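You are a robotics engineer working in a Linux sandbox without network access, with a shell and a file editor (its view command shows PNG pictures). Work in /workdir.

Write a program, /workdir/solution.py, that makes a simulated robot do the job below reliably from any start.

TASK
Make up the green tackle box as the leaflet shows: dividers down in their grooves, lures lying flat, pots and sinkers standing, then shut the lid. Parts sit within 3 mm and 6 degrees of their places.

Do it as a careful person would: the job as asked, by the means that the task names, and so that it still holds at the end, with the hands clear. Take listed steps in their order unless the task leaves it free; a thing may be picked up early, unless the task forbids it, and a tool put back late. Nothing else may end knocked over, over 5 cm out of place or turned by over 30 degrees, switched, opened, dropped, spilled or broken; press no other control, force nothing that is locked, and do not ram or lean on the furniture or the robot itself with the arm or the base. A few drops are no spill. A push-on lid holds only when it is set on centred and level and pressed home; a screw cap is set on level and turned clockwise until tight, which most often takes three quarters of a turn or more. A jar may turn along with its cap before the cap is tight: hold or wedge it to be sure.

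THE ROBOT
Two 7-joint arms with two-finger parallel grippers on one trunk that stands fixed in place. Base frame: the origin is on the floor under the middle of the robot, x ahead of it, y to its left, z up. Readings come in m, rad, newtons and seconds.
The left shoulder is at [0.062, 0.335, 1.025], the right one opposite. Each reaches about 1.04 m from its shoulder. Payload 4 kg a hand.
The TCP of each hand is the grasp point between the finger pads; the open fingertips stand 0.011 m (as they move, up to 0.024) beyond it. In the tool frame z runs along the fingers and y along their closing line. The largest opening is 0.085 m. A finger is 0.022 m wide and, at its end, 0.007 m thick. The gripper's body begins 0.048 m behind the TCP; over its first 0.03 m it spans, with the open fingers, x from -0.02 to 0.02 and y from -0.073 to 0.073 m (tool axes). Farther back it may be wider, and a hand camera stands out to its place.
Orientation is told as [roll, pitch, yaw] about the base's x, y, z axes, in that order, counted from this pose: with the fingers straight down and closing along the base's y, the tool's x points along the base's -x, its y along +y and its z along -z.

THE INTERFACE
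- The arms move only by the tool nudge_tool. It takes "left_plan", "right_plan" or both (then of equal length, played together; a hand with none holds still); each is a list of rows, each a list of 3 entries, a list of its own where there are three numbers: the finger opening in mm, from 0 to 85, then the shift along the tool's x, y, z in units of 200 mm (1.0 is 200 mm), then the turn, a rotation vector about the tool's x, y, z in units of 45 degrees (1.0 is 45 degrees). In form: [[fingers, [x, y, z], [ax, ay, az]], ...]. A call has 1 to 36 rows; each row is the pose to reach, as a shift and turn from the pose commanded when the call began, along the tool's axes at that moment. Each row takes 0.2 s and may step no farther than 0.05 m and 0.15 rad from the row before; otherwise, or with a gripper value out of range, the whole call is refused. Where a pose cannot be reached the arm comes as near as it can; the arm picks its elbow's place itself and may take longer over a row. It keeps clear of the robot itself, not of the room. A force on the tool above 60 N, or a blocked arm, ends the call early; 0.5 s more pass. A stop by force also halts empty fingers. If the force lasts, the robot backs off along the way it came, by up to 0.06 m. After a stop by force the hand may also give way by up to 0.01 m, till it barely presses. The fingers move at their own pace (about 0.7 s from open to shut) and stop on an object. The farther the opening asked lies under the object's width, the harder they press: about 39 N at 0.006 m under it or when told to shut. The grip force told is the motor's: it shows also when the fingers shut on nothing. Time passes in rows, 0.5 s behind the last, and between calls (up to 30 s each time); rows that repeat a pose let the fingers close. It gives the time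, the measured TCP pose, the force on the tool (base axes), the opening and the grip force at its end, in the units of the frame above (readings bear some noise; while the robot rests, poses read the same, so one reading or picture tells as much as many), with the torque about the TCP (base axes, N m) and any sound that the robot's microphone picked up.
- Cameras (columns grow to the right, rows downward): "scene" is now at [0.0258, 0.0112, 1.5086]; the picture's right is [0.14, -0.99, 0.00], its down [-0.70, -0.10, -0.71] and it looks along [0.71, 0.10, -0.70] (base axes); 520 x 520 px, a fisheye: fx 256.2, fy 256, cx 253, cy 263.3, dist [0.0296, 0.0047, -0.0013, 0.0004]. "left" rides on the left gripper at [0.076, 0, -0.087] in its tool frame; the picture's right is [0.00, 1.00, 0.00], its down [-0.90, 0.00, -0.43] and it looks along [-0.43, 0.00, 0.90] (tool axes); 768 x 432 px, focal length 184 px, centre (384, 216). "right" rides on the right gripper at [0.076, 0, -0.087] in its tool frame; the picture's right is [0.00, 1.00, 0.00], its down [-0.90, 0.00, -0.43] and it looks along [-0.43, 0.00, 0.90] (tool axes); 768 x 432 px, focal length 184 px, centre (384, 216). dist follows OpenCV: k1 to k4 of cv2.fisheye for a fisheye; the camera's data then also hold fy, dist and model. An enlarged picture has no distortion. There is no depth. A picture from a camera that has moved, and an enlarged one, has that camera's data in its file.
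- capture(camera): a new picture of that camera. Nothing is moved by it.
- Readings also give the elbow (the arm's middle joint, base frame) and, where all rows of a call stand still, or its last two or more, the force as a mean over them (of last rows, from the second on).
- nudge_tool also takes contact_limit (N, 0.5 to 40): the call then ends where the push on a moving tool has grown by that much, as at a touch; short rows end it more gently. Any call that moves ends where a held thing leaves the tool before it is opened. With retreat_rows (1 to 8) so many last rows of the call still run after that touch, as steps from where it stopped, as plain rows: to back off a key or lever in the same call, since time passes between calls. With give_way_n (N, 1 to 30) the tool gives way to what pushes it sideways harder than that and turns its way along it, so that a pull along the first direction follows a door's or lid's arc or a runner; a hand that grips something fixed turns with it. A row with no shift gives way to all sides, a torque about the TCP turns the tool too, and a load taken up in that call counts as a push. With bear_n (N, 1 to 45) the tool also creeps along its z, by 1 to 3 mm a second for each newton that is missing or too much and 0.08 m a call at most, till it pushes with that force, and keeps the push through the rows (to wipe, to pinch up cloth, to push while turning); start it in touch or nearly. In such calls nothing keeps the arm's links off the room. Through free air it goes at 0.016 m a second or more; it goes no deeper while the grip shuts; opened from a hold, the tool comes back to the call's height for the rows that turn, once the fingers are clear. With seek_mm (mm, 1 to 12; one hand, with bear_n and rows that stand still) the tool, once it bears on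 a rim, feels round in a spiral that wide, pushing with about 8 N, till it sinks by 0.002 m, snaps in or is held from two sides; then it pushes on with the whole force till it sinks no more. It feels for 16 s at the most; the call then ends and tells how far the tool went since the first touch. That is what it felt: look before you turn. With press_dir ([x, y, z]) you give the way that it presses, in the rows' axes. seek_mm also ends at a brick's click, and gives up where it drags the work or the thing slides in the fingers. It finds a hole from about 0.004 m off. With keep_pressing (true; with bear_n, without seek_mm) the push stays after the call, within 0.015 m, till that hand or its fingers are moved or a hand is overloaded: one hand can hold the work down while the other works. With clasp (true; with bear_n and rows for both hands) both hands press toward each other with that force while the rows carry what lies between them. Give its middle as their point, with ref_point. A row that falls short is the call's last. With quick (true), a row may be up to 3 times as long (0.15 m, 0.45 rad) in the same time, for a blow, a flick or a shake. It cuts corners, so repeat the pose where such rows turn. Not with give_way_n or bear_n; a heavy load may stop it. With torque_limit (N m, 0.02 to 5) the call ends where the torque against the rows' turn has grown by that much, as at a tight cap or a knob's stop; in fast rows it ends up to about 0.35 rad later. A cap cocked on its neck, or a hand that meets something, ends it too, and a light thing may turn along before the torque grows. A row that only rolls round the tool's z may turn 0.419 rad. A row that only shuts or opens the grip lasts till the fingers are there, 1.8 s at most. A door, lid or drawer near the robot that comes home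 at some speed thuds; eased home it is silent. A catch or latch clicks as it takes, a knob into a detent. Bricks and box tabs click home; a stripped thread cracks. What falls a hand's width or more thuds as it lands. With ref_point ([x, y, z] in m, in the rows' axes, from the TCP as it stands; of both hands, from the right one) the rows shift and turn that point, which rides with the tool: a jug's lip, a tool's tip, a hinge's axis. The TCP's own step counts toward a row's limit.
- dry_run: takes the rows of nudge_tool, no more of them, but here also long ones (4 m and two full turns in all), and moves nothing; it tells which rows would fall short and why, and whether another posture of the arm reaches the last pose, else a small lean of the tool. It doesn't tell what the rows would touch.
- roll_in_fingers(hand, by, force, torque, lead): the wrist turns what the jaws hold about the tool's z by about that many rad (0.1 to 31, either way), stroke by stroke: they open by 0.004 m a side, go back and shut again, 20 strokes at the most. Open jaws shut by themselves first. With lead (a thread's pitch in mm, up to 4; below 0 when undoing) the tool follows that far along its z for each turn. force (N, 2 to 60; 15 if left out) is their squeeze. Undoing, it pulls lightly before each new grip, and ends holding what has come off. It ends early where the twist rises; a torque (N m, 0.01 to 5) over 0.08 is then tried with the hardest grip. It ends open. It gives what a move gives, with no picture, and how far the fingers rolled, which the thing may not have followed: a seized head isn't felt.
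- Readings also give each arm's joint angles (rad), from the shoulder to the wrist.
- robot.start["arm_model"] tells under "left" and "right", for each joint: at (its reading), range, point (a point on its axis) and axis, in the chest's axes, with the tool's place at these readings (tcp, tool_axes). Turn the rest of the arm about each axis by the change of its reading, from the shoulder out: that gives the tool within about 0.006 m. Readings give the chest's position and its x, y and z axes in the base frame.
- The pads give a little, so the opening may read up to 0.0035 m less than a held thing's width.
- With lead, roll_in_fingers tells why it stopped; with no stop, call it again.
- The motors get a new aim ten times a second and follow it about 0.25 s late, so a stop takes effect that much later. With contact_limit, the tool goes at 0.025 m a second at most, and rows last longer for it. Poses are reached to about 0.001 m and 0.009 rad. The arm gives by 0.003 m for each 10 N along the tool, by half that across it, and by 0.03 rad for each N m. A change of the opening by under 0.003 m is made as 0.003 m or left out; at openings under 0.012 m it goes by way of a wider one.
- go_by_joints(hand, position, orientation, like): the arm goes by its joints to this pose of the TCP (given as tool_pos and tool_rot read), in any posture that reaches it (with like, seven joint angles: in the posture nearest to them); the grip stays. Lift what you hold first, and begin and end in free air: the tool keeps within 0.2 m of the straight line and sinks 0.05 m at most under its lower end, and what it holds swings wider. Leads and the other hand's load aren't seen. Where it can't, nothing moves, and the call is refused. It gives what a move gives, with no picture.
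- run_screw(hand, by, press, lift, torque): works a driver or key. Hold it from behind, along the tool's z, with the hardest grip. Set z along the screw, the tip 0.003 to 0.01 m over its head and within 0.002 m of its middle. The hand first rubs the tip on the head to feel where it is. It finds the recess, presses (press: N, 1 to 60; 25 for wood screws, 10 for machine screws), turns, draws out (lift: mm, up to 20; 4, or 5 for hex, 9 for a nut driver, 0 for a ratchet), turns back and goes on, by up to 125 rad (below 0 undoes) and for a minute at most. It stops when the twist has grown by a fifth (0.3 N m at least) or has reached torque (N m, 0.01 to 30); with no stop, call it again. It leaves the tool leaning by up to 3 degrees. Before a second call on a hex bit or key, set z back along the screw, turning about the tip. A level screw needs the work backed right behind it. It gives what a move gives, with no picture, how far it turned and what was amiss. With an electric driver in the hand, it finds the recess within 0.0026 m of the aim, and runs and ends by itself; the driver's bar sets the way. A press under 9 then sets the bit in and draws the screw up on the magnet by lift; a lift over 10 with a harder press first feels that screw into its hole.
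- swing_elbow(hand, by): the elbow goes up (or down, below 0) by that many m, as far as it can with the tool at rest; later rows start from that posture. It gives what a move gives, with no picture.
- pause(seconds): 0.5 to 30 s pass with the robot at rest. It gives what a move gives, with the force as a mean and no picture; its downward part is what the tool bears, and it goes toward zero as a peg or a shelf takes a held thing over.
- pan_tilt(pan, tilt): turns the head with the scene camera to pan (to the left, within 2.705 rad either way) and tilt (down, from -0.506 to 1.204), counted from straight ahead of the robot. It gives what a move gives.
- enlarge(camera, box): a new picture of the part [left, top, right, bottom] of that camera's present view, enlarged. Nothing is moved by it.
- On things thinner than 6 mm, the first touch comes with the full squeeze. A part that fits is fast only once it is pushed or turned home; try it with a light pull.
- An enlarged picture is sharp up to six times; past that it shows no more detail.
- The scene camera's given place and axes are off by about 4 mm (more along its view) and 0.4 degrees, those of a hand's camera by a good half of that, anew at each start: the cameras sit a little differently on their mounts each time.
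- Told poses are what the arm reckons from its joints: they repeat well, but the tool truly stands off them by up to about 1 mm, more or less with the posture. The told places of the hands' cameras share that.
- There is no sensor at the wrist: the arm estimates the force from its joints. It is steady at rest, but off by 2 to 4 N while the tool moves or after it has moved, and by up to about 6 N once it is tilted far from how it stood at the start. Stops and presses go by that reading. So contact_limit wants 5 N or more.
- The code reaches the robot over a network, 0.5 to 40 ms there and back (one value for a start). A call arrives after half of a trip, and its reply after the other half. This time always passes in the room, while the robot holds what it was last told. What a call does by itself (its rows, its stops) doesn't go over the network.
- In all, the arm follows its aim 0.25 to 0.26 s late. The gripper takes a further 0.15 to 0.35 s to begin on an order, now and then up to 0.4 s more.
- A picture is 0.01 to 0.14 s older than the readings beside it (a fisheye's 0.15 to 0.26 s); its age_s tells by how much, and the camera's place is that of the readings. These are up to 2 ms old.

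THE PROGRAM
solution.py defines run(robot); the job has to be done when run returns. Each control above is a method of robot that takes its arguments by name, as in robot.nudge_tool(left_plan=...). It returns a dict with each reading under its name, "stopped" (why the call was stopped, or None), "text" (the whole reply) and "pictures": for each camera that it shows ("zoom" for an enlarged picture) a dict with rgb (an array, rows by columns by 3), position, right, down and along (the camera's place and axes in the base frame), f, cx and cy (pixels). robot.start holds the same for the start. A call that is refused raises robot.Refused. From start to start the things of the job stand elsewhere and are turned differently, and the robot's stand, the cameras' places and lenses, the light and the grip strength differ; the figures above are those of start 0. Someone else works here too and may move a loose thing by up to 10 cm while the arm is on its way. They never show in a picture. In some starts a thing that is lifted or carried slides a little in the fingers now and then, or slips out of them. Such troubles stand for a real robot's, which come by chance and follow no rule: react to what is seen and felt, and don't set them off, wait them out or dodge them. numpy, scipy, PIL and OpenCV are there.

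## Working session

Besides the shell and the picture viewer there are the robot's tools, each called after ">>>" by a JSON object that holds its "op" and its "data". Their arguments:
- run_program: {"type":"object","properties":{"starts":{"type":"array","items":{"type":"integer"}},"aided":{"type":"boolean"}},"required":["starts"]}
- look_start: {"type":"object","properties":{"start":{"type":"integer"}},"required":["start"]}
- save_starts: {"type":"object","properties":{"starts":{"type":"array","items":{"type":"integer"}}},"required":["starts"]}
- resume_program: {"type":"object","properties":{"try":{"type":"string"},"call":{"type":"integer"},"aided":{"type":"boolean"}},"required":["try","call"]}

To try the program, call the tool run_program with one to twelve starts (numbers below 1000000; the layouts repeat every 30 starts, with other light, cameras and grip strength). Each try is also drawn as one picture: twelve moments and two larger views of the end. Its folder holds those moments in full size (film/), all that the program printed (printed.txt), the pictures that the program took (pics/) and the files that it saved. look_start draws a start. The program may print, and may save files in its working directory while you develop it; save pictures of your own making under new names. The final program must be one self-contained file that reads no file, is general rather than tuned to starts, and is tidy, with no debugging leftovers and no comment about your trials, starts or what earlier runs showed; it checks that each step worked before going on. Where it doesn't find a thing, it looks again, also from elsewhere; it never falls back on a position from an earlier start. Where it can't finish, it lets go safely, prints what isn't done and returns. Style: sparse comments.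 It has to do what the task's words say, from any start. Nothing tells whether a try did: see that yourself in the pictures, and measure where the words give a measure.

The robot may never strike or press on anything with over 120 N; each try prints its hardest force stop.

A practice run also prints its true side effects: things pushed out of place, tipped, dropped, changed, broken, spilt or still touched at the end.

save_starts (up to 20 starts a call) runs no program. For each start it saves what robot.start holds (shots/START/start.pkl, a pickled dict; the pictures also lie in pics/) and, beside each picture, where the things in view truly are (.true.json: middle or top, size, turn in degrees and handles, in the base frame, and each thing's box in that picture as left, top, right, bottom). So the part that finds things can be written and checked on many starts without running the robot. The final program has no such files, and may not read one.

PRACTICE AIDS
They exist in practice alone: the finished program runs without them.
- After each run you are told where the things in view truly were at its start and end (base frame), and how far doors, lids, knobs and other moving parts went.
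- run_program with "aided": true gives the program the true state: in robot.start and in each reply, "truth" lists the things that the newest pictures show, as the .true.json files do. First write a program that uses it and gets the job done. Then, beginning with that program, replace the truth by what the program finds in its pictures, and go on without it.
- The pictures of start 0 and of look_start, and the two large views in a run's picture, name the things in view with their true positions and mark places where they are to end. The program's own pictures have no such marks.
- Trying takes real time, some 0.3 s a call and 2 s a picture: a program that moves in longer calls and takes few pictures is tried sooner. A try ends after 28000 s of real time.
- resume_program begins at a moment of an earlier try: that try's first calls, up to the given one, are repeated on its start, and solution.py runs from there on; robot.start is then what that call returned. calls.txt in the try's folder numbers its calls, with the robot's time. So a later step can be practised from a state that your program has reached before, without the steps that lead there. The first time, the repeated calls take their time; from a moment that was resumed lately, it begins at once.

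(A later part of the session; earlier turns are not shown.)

```bash
cd /workdir && cat src/e_plan.py
```

```text
# ---------------------------------------------------------------- planning

LID_OPENING = 24


class World:
    """What stands where. Packed parts are kept by their place in the leaflet, in the box's frame."""

    def __init__(self):
        self.front = self.wall = self.box = self.lid = self.rack = None
        self.cards, self.loose, self.packed = [], [], {}

    def floors(self):
        table = block((self.front / MM, self.back() / MM), (-1200, self.wall / MM), (TABLE / MM - 40, TABLE / MM))
        return np.vstack([table, placed(self.box, BOX_BODY[0])])

    def back(self):
        return max([self.front + 0.63] + [card[0, 3] + 0.17 for card in self.cards])

    def room(self):
        wall, back = self.wall / MM, self.back() / MM
        return np.vstack([block((-500, 1500), (wall, wall + 300), (0, 2500), 8),
                          block((back, back + 300), (-1500, 1500), (0, 2500), 12),
                          block((-150, 147), (-600, 600), (0, 900), 8), block((-60, 70), (-60, 60), (0, 1600), 20)]
                         + [placed(card, CARD_BODY) for card in self.cards])

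    def part(self, slot):
        return Thing(LEAFLET[slot][0], self.box @ self.packed[slot], sure=True)

    def things(self, without=None):
        return [thing for thing in self.loose + [self.part(slot) for slot in self.packed]
                if without is None or thing.kind is not without.kind or apart(thing.T, without.T)[0] > MM]

    def rack_body(self):
        return RACK_BODY[:0] if self.rack is None else placed(self.rack, RACK_BODY)

    def parts(self, without=None):
        return np.vstack([placed(self.box, BOX_BODY[1:]), self.rack_body()]
                         + [placed(thing.T, thing.kind.body) for thing in self.things(without)])

    def obstacles(self, without=None):
        return np.vstack([self.room(), self.parts(without), placed(lid_pose(self.box, self.lid), LID_BODY)])

    def blocks(self):
        return np.vstack([self.floors(), self.obstacles()])

    def screens(self, without=None):
        """The blocks that can't be seen through."""
        return np.vstack([self.parts(without), placed(lid_pose(self.box, self.lid), LID_OPAQUE)])

    def off_box(self, place):
        """How far outside the box's outline a place lies."""
        return (np.abs(apply(inverse(self.box), place))[..., :2] - [0.123, 0.0605]).max(-1)

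    def veiled(self, place):
        """Whether a place lies under the open lid."""
        x, y, _ = apply(inverse(self.box), place)
        return abs(x) < 0.14 and 0.06 < y < 0.15

    def over_rack(self, place):
        return self.rack is not None and (np.abs(apply(inverse(self.rack), place)[:2]) < [0.1, 0.02]).all()

    def racked(self, thing):
        return thing.kind is DIVIDER and thing.upright and self.over_rack(thing.place)

    def floor_under(self, place):
        return self.seat(0)[2, 3] if self.off_box(place) < 0 else TABLE + 6 * MM * self.over_rack(place)

    def move_rack(self, T):
        """Where the rack isn't known any more, nor are the dividers in it."""
        for thing in list(filter(self.racked, self.loose)):
            if T is None:
                self.loose.remove(thing)
            else:
                thing.T = T @ inverse(self.rack) @ thing.T
        self.rack = T

    def move_box(self, T):
        for thing in self.loose:
            if self.off_box(thing.place) < 0:
                thing.T = T @ inverse(self.box) @ thing.T
        self.box = T

    def seat(self, slot):
        _, row, number = LEAFLET[slot]
        return self.box @ pose(np.array([groove(number), row * ROW, FLOOR]) * MM)

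    def missing(self):
        return Counter(kind for kind, _, _ in LEAFLET) - Counter(thing.kind for thing in self.things())

    def due(self):
        return [slot for slot in range(len(LEAFLET)) if slot not in self.packed]

    def strays(self):
        return [thing for thing in self.loose if self.off_box(thing.place) < 3 * MM]

    def seating(self, thing):
        """The nearest free slot for a thing, and the pose in that seat which is most like its own."""
        slot = min((slot for slot in self.due() if LEAFLET[slot][0] is thing.kind),
                   key=lambda slot: apart(self.seat(slot), thing.T)[0])
        if thing.kind.round and thing.upright:
            return slot, pose(self.seat(slot)[:3, 3], thing.T[:3, :3])
        return slot, min(spun(self.seat(slot), 180), key=lambda T: apart(T, thing.T)[1])

    def to_open(self, thing):
        """The way from a thing in the box to the middle line of its row, clear of what stands across that."""
        x, y, _ = apply(inverse(self.box), thing.place)
        spot, along = apply(self.box, [x, np.sign(y) * ROW * MM, 12 * MM]), self.box[:3, 0]
        ahead, back = 0.1 * depths(spot, 0.1 * np.array([along, -along]), self.parts(thing))
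        wanted = min(0.048, (ahead + back) / 2)
        return (spot - thing.place) * [1, 1, 0] + along * (max(0, wanted - back) - max(0, wanted - ahead))

    def pack(self, thing, slot):
        """A divider's groove tells its place better than a picture does."""
        self.loose.remove(thing)
        self.packed[slot] = inverse(self.box) @ (self.seat(slot) if thing.kind is DIVIDER else thing.T)

    def unpack(self, slot):
        self.loose.append(self.part(slot))
        del self.packed[slot]
        return self.loose[-1]

    def releases(self, slot):
        """The poses in which a part may be let go at its seat."""
        return spun(self.seat(slot), 5 if LEAFLET[slot][0].form == "pot" else 180)


class Hold:
    """A way to hold a part: a point of it lies at pad (across, up from the tip); all in mm.

    The fingers are asked for squeeze less than the width. In the box they let go at drop over the seat.
    """

    def __init__(self, point, rot, width, pad=(0, 0), price=0.0, squeeze=5.5, drop=0.0):
        self.width, self.price, self.squeeze, self.drop = width, price, squeeze, drop * MM
        self.tool = pose((np.array(point) - rot @ [pad[0], 0, tip_depth(width) - pad[1]]) * MM, rot)


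def pitched(pitch, heading=0, roll=0):
    return turn(Z * heading * DEG) @ turn(X * roll * DEG) @ turn(Y * pitch * DEG) @ DOWN


PITCHES = (0, 12, -12, 25, -25, 40, -40)


def corner(pitch):
    """The place on a pitched pad's end that is to meet a part: the lower, the more it is pitched."""
    return -11 * np.clip(pitch / 45, -1, 1), 0


@functools.cache
def packing_holds(kind):
    """The holds that leave the fingers room at the part's seat."""
    if kind is DIVIDER:
        beside_sinker = [Hold((0, y, z), pitched(pitch, 90), 2.5, corner(pitch), 4)
                         for y, z in ((11, 19.5), (15, 22)) for pitch in (45, -45)]
        return beside_sinker + [Hold((0, 0, 29.5), pitched(pitch, 90), 2.5, (0, bite - abs(pitch) / 15), price)
                                for pitch in PITCHES for bite, price in ((13, 0), (6, 3))]
    if kind is SINKER:
        return [Hold((0, 0, z), pitched(45, 0, roll), 16.3, corner(45), price + abs(roll) / 2, drop=19.8 - z)
                for z, price in ((5, 0), (7, 2)) for roll in (0, 2, -2)]
    if kind.round:
        return [Hold((0, 0, z - abs(pitch) / 30), pitched(pitch), 28, corner(pitch), price)
                for pitch in PITCHES for z, price in ((19, 0), (22.5, 4))]
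    return [Hold((12 * (kind is not CRANK), 0, 4.5), pitched(pitch, heading), kind.width, corner(pitch))
            for pitch in PITCHES for heading in (0, 180)]


@functools.cache
def all_holds(kind):
    """Every sound pinch on a part, from all sides and with any part of the pads."""
    across, ends, faces = np.eye(3), turn(X * 90 * DEG), turn(Z * 90 * DEG)
    if kind is DIVIDER:
        pinches = [((0, y, z), faces, 2.5, abs(y) / 30) for y in (0, -18, 18) for z in (8, 21.5)]
        pinches += [((0, 0, z), across, 55, 0.5) for z in (5.5, 14.75, 24)]
        pinches += [((0, y, 14.75), ends, 29.5, 0.5 + abs(y) / 30) for y in (0, -15, 15)]
    elif kind is SINKER:
        pinches = [((0, 0, 7), across, 16, 0), ((0, 0, 13), across, 14.5, 1), ((0, 0, 11), ends, 22, 2)]
    elif kind.round:
        pinches = [((0, 0, z), across, 27.5, price) for z, price in ((13, 0), (22, 0.3), (24, 2), (4, 1.5))]
        pinches += [((x, 0, 13), ends, 26, 0.5 - x / 5) for x in (0, -9)]
    else:
        pinches = [((x, 0, kind.height / 2 / MM), turn(Z * yaw * DEG) @ turn(X * roll * DEG), kind.width,
                    abs(yaw) / 12 + abs(roll) / 10 + abs(x - 10) / 10)
                   for x in (10, 0) for yaw in (0, 25, -25) for roll in (0, 15, -15)]
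    pads = [((0, 9), 0), ((0, 5), 0.2), ((0, 2), 0.8)] + [
        ((side * x, up), price) for x, up, price in ((7, 4, 0.6), (3.5, 1.5, 1), (9.5, 1.5, 1.5)) for side in (1, -1)]
    return [Hold(point, frame @ turn(Y * angle * DEG) @ DOWN @ turn(Z * flip), width, pad, price + extra,
                 1.7 if kind is SINKER and width < 16 else 5.5)  # a hard squeeze pushes a taper out of the fingers
            for point, frame, width, price in pinches for angle in range(0, 360, 15) for flip in (0, np.pi)
            for pad, extra in pads[:2 if width < 3 else None]]


def sliding_holds(kind):
    """Pinches that needn't bear a part's weight: at its top, or on a lure anywhere along it or at its ends."""
    if kind is SINKER:
        return [Hold((0, 0, z), pitched(pitch), width, corner(pitch), price, squeeze)
                for pitch in PITCHES for z, width, price, squeeze in ((5, 16.3, 0, 5.5), (13, 14.2, 2, 1.7))]
    if kind.round:
        return [Hold((0, 0, z), pitched(pitch), 28, corner(pitch), price) for pitch in PITCHES for z, price in ((22, 0), (23.8, 2))]
    points = skin(kind, 600)[0] / MM
    pinches = [(x, 0, 2 * points[np.abs(points[:, 0] - x) < 11, 1].max(), abs(x - 8) / 12)
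               for x in np.arange(points[:, 0].min() + 4, points[:, 0].max(), 1)] + [(0, 90, np.ptp(points[:, 0]) - 1, 4)]
    return [Hold((x, 0, 5.5), pitched(pitch, heading + half, roll), width, corner(pitch), price + abs(roll) / 5)
            for x, heading, width, price in pinches for half in (0, 180)
            for pitch, roll in ((0, 0), (20, 0), (-20, 0), (0, 7), (0, -7))]


def fingertips(point, headings):
    """Shut fingers, set down on a point; the first heading is the best."""
    return [Hold(point, pitched(pitch, heading), 0, (-11 * np.sign(pitch), 0), 2.0 * (heading != headings[0]))
            for pitch in PITCHES for heading in headings]


def wall_holds():
    return [Hold((groove(number), -57.5, RIM), pitched(pitch, heading), 7, (0, 7))
            for number in (1.5, 3.5, 4.5, 6.5, 8.5) for pitch in (0, 25, -25) for heading in (0, 180)]


def lid_path(box, along, flip, pitch, lean):
    """Tool poses that straddle the lid's edge: the far finger tips it over, the near one lets it down."""
    path = []
    for angle in [*np.linspace(LID_STOP / DEG + 4, 84, 9), *np.linspace(68, 15 - 0.36 * lean, 13)]:
        leaning = turn(X * np.interp(angle, [20, 70], [lean, 0]) * DEG)
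        rot = leaning @ turn(Y * pitch * DEG) @ turn(Z * flip * DEG) @ DOWN
        edge = apply(lid_pose(pose(), angle * DEG), np.array([along, 1 - LID_LENGTH, 1]) * MM)
        aside = leaning @ Y * (-10.5 if angle > 75 else 10.5)
        path.append(pose(edge + (aside - rot[:, 2] * (tip_depth(LID_OPENING) - np.interp(angle, [10, 60], [7, 12]))) * MM, rot))
    return box @ np.array(path)


# How a hand meets a part at pose T: with that opening, from the posture q, which lies at lift above it.
Stance = namedtuple("Stance", "price hand hold T opening lift q")
Move = namedtuple("Move", "price thing pick put")


def cheapest(options):
    return min(filter(None, options), key=lambda option: option.price, default=None)


def lean_price(tools):
    lean = np.arccos(np.clip(-tools[..., 2, 2], -1, 1)) / DEG
    return np.where(lean < 62, (lean / 42) ** 2, np.inf)


class Planner:
    SWIVELS = np.array([0, 0.35, -0.35, 0.7, -0.7, 1.1, -1.1])

    def __init__(self, rig, world):
        self.rig, self.world = rig, world
        self.shunned = {hand: [] for hand in HANDS}

    def supposing(self, **changes):
        """A planner for a world that differs from this one."""
        other = copy.copy(self)
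        other.world = copy.copy(self.world)
        vars(other.world).update(changes)
        return other

    def other_arm(self, hand, parked=False):
        other = HANDS[hand == "left"]
        T, links = self.rig.chains[other].links(PARKED if parked else self.rig.joints(other))
        return np.vstack([links[0], placed(T[0], block((-70, 70), (-70, 70), (-240, 25), 25))])

    def postures(self, hand, paths, fixed):
        """For each path of tool poses, the price and the first posture of the arm's best way along it."""
        chain, count = self.rig.chains[hand], len(self.SWIVELS)
        swivel, q, first = np.tile(self.SWIVELS, len(paths)), None, None
        price, fixed = 0.4 * np.abs(swivel), np.vstack([fixed, self.world.floors(), self.other_arm(hand, parked=True)])
        for T in np.repeat(paths, count, axis=0).transpose(1, 0, 2, 3):
            before = q
            q, sound = chain.solve(T, swivel, q)
            first = q if first is None else first
            gap = clearance(chain.links(q)[1], fixed)
            sound &= (gap > 0) & (np.abs(q[:, 6]) < 2.85) & (np.abs(q[:, 5]) > 0.25) & (q[:, 3] > 0.3)
            if before is not None:
                sound &= np.abs(q - before).max(1) < 1
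            for posture in self.shunned[hand]:
                sound &= np.abs(q - posture).max(1) > 0.25
            strain = 6 * np.maximum(0, 0.75 - q[:, 3]) + 2 * np.maximum(0, 0.6 - np.abs(q[:, 5])) + 0.05 * q[:, 6] ** 2
            price += np.where(sound, strain + 60 * (0.03 - gap), np.inf) / paths.shape[1]
        best = price.reshape(-1, count).argmin(1) + count * np.arange(len(paths))
        return price[best], first[best]

    def stances(self, hold, poses, margins, fixed, body=None, slanted=False):
        """Each hand's best stance at one of the poses, the fingers open by one of the margins (mm)."""
        poses = poses[np.isfinite(lean_price(poses @ hold.tool))]
        shut = placed(poses @ hold.tool, gripper(hold.width))
        room = clearance(shut, self.world.floors()) if len(poses) else np.zeros(0)
        if (room > -MM).any():
            poses, room = (a[(room > -MM) & (clearance(shut, fixed) > 0.2 * MM)] for a in (poses, room))
        if not (room > -MM).any():
            return {}
        tools = poses @ hold.tool
        lifts, price = np.tile(0.07 * Z, (len(poses), 1)), lean_price(tools) + np.maximum(0, 1 - room / MM)
        if slanted:
            lifts, price = np.vstack([lifts, -0.11 * tools[:, :3, 2]]), np.append(price, price + 1)
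            poses, tools = np.tile(poses, (2, 1, 1)), np.tile(tools, (2, 1, 1))
        paths = np.repeat(tools[:, None], 6, axis=1)
        paths[..., :3, 3] += lifts[:, None] * np.array([1, 0.7, 0.45, 0.25, 0.1, 0])[:, None]
        gaps = np.array([clearance(placed(paths, gripper(min(85, hold.width + margin))).reshape(len(paths), -1, 16), fixed)
< truncated lines 304-335 >
... in choices:
            bounds = first + [lean_price(targets @ hold.tool).min() for hold in holds]
            best, least = None, np.inf
            for k in np.argsort(bounds, kind="stable"):
                if bounds[k] >= least - (1.5 if len(holds) > 100 else 0):
                    break
                if k not in picks:
                    picks[k] = self.stances(holds[k], poses, (17, 9, 4), fixed, kind.body, slanted=True)
                puts = self.puts(kind, holds[k], targets, fixed) if picks[k] else {}
                for hand in (hand for hand in puts if hand in picks[k]):
                    price = holds[k].price + picks[k][hand].price + puts[hand].price
                    if price < least:
                        best, least = Move(price, thing, picks[k][hand], puts[hand]), price
            if best:
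                return best

    def fits(self, thing, stance):
        """Whether the fingers still have room where the thing has turned out to be."""
        path = np.array([shifted(thing.T @ stance.hold.tool, share * stance.lift) for share in (0, 0.15, 0.35)])
        return clearance(placed(path, gripper(stance.opening)), self.world.obstacles(thing)).min() > 0

    def pack(self, thing, slot):
        return self.move(thing, [self.world.releases(slot)], packing_holds(thing.kind)) if thing.fit else None

    def relay(self, thing):
        """A move that stands a thing in the open, or at least lays it there; or None."""
        return self.move(thing, self.rests(thing), packing_holds(thing.kind) + all_holds(thing.kind))

    def overturn(self, lure):
        """A move that stands a lure on its head, leaning so far that it falls onto its other side; or None."""
        leans = [turn(Y * angle * DEG) for angle in (120, 114, 106)]
        leans = [pose(-Z * (lure.kind.cloud @ rot[2]).min(), rot) for rot in leans]
        return self.move(lure, [spots @ lean for lean in leans for spots in self.clearings(lure)[:2]], all_holds(lure.kind))

    def ahead(self, slot, loose=()):
        """A planner for the time when a slot's turn has come."""
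        seats = [inverse(self.world.box) @ self.world.seat(before) for before in range(slot)]
        return self.supposing(loose=list(loose), packed=dict(enumerate(seats)))

    def gets(self, thing):
        """Whether a thing can be picked up when its turn has come, even if the lid hangs a little lower."""
        slot = self.world.seating(thing)[0]
        then = self.ahead(slot, [thing]).supposing(lid=self.world.lid + 6 * DEG)
        return bool(then.pack(thing, slot) or not self.world.racked(thing) and then.relay(thing))

    def reaches(self, slot):
        kind, fixed = LEAFLET[slot][0], self.world.obstacles()
        return any(self.puts(kind, hold, self.world.releases(slot), fixed) for hold in packing_holds(kind))

    def reaches_all(self):
        """Whether the box can be filled and shut where it stands."""
        return all(self.ahead(slot).reaches(slot) for slot in range(len(LEAFLET))) and bool(self.lid_way())

    def shove(self, thing, seat):
        """A stance from which the fingers pinch a thing and slide it to a seat, or None."""
        fixed, found = self.world.obstacles(thing), []
        spins = spun(pose(), 15 if thing.kind.round else 360)
        for hold, margin in itertools.product(sliding_holds(thing.kind), (7, 3.5)):
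            free = clearance(placed(seat @ spins @ hold.tool, gripper(min(85, hold.width + margin))), fixed) > 0.2 * MM
            for stance in self.stances(hold, thing.T @ spins[free], (margin,), fixed).values() if free.any() else ():
                found.append(stance._replace(price=stance.price + hold.price - margin / 3))
        return cheapest(found)

    def clearings(self, thing):
        """Clear places on the table, the handiest first, each in all headings."""
        spots = grid(np.arange(self.world.front + 0.09, 0.66, 0.03), np.arange(-0.4, 0.37, 0.04), [TABLE + 0.02])
        gap = clearance(rods(spots, spots + 0.15 * Z, 0)[:, None], self.world.obstacles(thing), 0.11)
        price = np.linalg.norm(spots[:, :2] - [0.47, 0], axis=1) - 5 * gap + 0.5 * np.linalg.norm(spots - thing.place, axis=1)
        kept = []
        for k in np.argsort(price):
            if gap[k] > 0.045 and all(np.linalg.norm(spots[k] - spot) > 0.1 for spot in kept):
                kept.append(spots[k])
        return [spun(flat_pose(*spot[:2]), 30) for spot in kept[:4]]

    def rests(self, thing):
        """Stacks of poses in which to put a thing on the table: standing, or else lying so that it can be stood up next."""
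        kind, clearings = thing.kind, self.clearings(thing)
        standing = [np.vstack([spots, spots @ kind.flip]) if thing.flipped else spots for spots in clearings]
        lying = [spots @ kind.fallen for spots in clearings if kind.fallen is not None]
        then = self.supposing(loose=[other for other in self.world.loose if other is not thing])
        yield from standing
        for poses in lying[:2]:
            if handy := [T for T in poses if then.move(Thing(kind, T), standing[:1], all_holds(kind))]:
                yield np.array(handy)
        yield from lying

    def touch(self, T, holds, margin, without=None):
        """The best stance at something that isn't to be lifted, or None."""
        fixed = self.world.obstacles(without)
        return cheapest(stance._replace(price=stance.price + hold.price) for hold in holds
                        for stance in self.stances(hold, T[None], (margin,), fixed).values())

    def stroke(self, thing, by):
        """A stance of the shut fingertips on top of a thing and their way, which draws or rolls it along; or None."""
        points = apply(thing.T, skin(thing.kind)[0])
        top = np.append(thing.place[:2], points[np.linalg.norm((points - thing.place)[:, :2], axis=1) < 9 * MM, 2].max())
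        axis = thing.T[:3, 2 if thing.kind.round else 0]
        rolls = unit(np.cross(axis, Z)) * (thing.kind is not DIVIDER and abs(axis[2]) < 0.7)
        way = rolls * np.clip(2 * by @ rolls, -0.018, 0.018)
        if not (thing.kind.round and rolls.any()):  # along a lying pot or sinker the fingertips only slide
            way += by - rolls * (by @ rolls)
        if np.linalg.norm(way) < 3 * MM:
            return None
        way *= min(1, 0.028 / np.linalg.norm(way))
        ahead = unit(by) @ self.world.box[:3, :3]
        holds = [Hold(point, pitched(pitch, heading), 0, (-11 * np.sign(pitch), 0), point @ ahead / 16 + abs(pitch) / 12 + offset)
                 for heading in range(0, 360, 90) for pitch in (0, 20, -20) for x, y in grid((0, 4, -4, 8, -8), (0, 4, -4))
                 for point, offset in [(turn(Z * heading * DEG) @ (x, y, 0), np.hypot(x, y) / 8)] if not (pitch and x)]
        T, fixed = pose(top, self.world.box[:3, :3]), self.world.obstacles(thing)
        for share in (1, 0.6, 0.3):
            tools = np.array([shifted(T @ hold.tool, share * way - MM * Z) for hold in holds])
            free = clearance(placed(tools, gripper(0)), fixed) > 0.2 * MM
            stance = self.touch(T, itertools.compress(holds, free), 0, thing)
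            if stance:
                return stance, share * way

    def ways_out(self, thing):
        """Short ways on the table that lead a thing away from what stands next to it; the best first."""
        ways, fixed = spun(pose(), 30)[:, :3, 0] * 0.024, self.world.obstacles(thing)
        paths = np.array([[shifted(thing.T, share * way) for share in (0, 0.3, 1)] for way in ways])
        now, on_way, then = clearance(placed(paths, thing.kind.body).reshape(3 * len(ways), -1, 16), fixed, 0.05).reshape(-1, 3).T
        good = (on_way > now - MM) & (then > now + 6 * MM) & (paths[:, 2, 0, 3] > self.world.front + 0.05)
        return [ways[k] for k in np.argsort(-then)[:4] if good[k]]

    def box_places(self, toward, most):
        """Free places to draw the box to: the near ones first, and of those the most in the given direction."""
        world = self.world
        others = np.vstack([world.room(), world.rack_body()] + [
            placed(thing.T, thing.kind.body) for thing in world.loose if world.off_box(thing.place) > 0])
        body = np.vstack([BOX_OUTSIDE, placed(lid_pose(pose(), world.lid), LID_BODY)])
        now = clearance(placed(world.box[None], body), others)[0]
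        for distance in np.arange(0.044, most, 0.033):
            for way in sorted(spun(pose(), 30)[:, :3, 0], key=lambda way: -way @ toward):
                path = np.array([shifted(world.box, way * distance * share) for share in np.linspace(0.2, 1, 5)])
                on_table = apply(path[-1], corners((-123, 123), (-61, 61), 0))[:, 0].min() > world.front
                if way @ toward > 0 and on_table and clearance(placed(path, body), others).min() > min(now, 4 * MM):
                    yield path[-1]

    def lid_way(self):
        """The hand, its first posture and the style of the best way to shut the lid; or None."""
        world, found = self.world, []
        styles = list(itertools.product((-60, 60), (0, 180), (0, 20, -20), (25, 0)))
        paths = np.array([lid_path(world.box, *style)[[0, 0, 8, 14, 21]] for style in styles])
        paths[:, 0, 2, 3] += 0.05
        price = np.array([(pitch / 20) ** 2 + (lean == 0) for _, _, pitch, lean in styles])
        price[clearance(placed(paths, gripper(LID_OPENING)).reshape(len(paths), -1, 16), world.room()) < 0] = np.inf
        for hand in HANDS:
            strain, q = self.postures(hand, paths, world.room())
            found += zip(strain + price, [hand] * len(q), q, styles)
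        least, *way = min(found, key=lambda f: f[0])
        return way if np.isfinite(least) else None

    def lookout(self, place, distance):
        """A hand, and postures in which its camera sees a place from all round, if there are any."""
        fixed, found = self.world.blocks(), []
        lid = placed(lid_pose(self.world.box, self.world.lid), LID_BODY)
        ways = [pitched(0)] + [pitched(lean, heading) for lean in (17, 34, 50) for heading in range(0, 360, 30)]
        tools = np.array([spun(pose(place - rot[:, 2] * (distance + more), rot), 30) for more in (0, 0.04, 0.09) for rot in ways])
        blind = [np.mean([hidden(eye, place[None], lid) for eye in (ring @ self.rig.mounts["left"])[::2, :3, 3]]) for ring in tools]
        gap = clearance(placed(tools, gripper(85)).reshape(len(tools), -1, 16), fixed)
        price = 3 * lean_price(tools[:, 0]) + 6 * np.array(blind) + 25 * np.linalg.norm(tools[:, 0, :3, 3] - place, axis=1)
        free = np.flatnonzero(gap > 0.012)
        for hand, roll in itertools.product(HANDS, (0, 6)) if len(free) else ():
            strain, q = self.postures(hand, tools[free][:, [roll]], fixed)
            best = (strain + price[free]).argmin()
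            found.append((strain[best] + price[free[best]], hand, q[best]))
        price, hand, q = min(found, key=lambda f: f[0], default=(np.inf, None, None))
        return (hand, [np.append(q[:6], roll) for roll in (-2.3, -0.77, 0.77, 2.3)]) if np.isfinite(price) else (None, [])

    def may_grip(self, hand, opening):
        """Whether the fingers have room to go to an opening where they are."""
        sweep = np.vstack([gripper(width) for width in np.linspace(self.rig.width(hand), opening, 5)[1:]])
        return clearance(placed(self.rig.tool(hand)[None], sweep), self.world.blocks())[0] > 2 * MM

    def low_ways(self, hand, start, goal):
        """Paths of postures, first those on which a load would do least harm if it fell: low, clear of box and edge."""
        chain, world, random = self.rig.chains[hand], self.world, np.random.default_rng(0)
        shares = np.array([0, 0.2, 0.5, 0.8, 1])[:, None]
        bends = random.normal(size=(400, 2, 3)) * [0.13, 0.13, 0.07] * np.linspace(0, 1, 400)[:, None, None] ** 0.5
        bends[..., 2] = np.abs(bends[..., 2])
        bends = np.array([(0, 0), (1, 0), (0.75, 0.75), (0, 1), (0, 0)]) @ bends
        line = np.tile(start + shares * (goal - start), (len(bends), 1))
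        T = chain.forward(line)[0]
        places = T[0, :3, 3] + shares * (T[-1] - T[0])[:3, 3] + bends
        T[:, :3, 3] = places.reshape(-1, 3)
        q, sound = chain.solve(T, line[:, 2], line)
        sound &= np.abs(q - line).max(1) < 1.2
        track = np.linspace(places[:, :-1], places[:, 1:], 4)
        risk = 1 + 20 * bends[:, 1:, 2] + np.mean(2 * (world.off_box(track) < 0.01) + 3 * (track[..., 0] < world.front + 0.08), 0)
        order = np.argsort((risk * np.linalg.norm(np.diff(places, axis=1), axis=2)).sum(1))
        return [[start, *q[5 * k + 1:5 * k + 4], goal] for k in order if sound[5 * k:5 * k + 5].all()]

    def route(self, hand, goal, load):
        """Postures that lead to the goal without touching anything. A load, in the tool's frame, goes in short, gentle legs."""
        chain, start = self.rig.chains[hand], self.rig.joints(hand)
        fixed = np.vstack([self.world.blocks(), self.other_arm(hand)])
        body = np.vstack([gripper(self.rig.width(hand)), *load])

        def gap(a, b):
            T, links = chain.links(np.linspace(a, b, 2 + int(np.abs(a - b)[:6].max() / 0.03 + abs(a - b)[6] / 0.15)))
            return clearance(np.concatenate([links, placed(T, body)], 1), fixed).min()

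        def detours(q):
            T = chain.forward(q)[0][0]
            backed, sound = chain.solve(shifted(T, -0.09 * T[:3, 2])[None], q[2], q[None])
            return [q, *backed[sound], *(q + np.outer([0.15, 0.35], [0, -1, 0, 0, 0, 0, 0])),
                    np.concatenate([q[:1] - 0.5 * q[2], PARKED[1:6], q[6:]])]

        def legs(path):
            return [(a, b) for a, b in itertools.pairwise(path) if a is not b]

        def stops(a, b):
            return np.linspace(a, b, 2 + bool(load) * int(apart(*chain.forward([a, b])[0])[0] / 0.09))[1:]

        paths = self.low_ways(hand, start, goal) if load else []
        paths += sorted(([start, a, b, goal] for a in detours(start) for b in detours(goal)),
                        key=lambda path: sum(np.abs(b - a).max() + 0.5 for a, b in legs(path)))
        paths += [[start, via, goal] for via in goal + np.random.default_rng(0).normal(0, 0.25, (80, 7)) * (np.arange(7) < 4)]
        first, last, best = gap(start, start), gap(goal, goal), (-np.inf, None)
        for path in map(legs, paths):
            spare = np.inf
            for a, b in path[::-1]:
                have, room = gap(a, b), min(first if a is start else 1, max(last, MM) if b is goal else 1)
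                spare = min(spare, have - min(room, 0.025) + 3 * MM) if have >= min(room - MM, 4 * MM) else -np.inf
                if spare <= best[0]:
                    break
            else:
                best = spare, path
            if best[0] >= 0:
                break
        if best[1] is None:
            raise Blocked("no free way for the arm")
        return [q for leg in best[1] for q in stops(*leg)]
```

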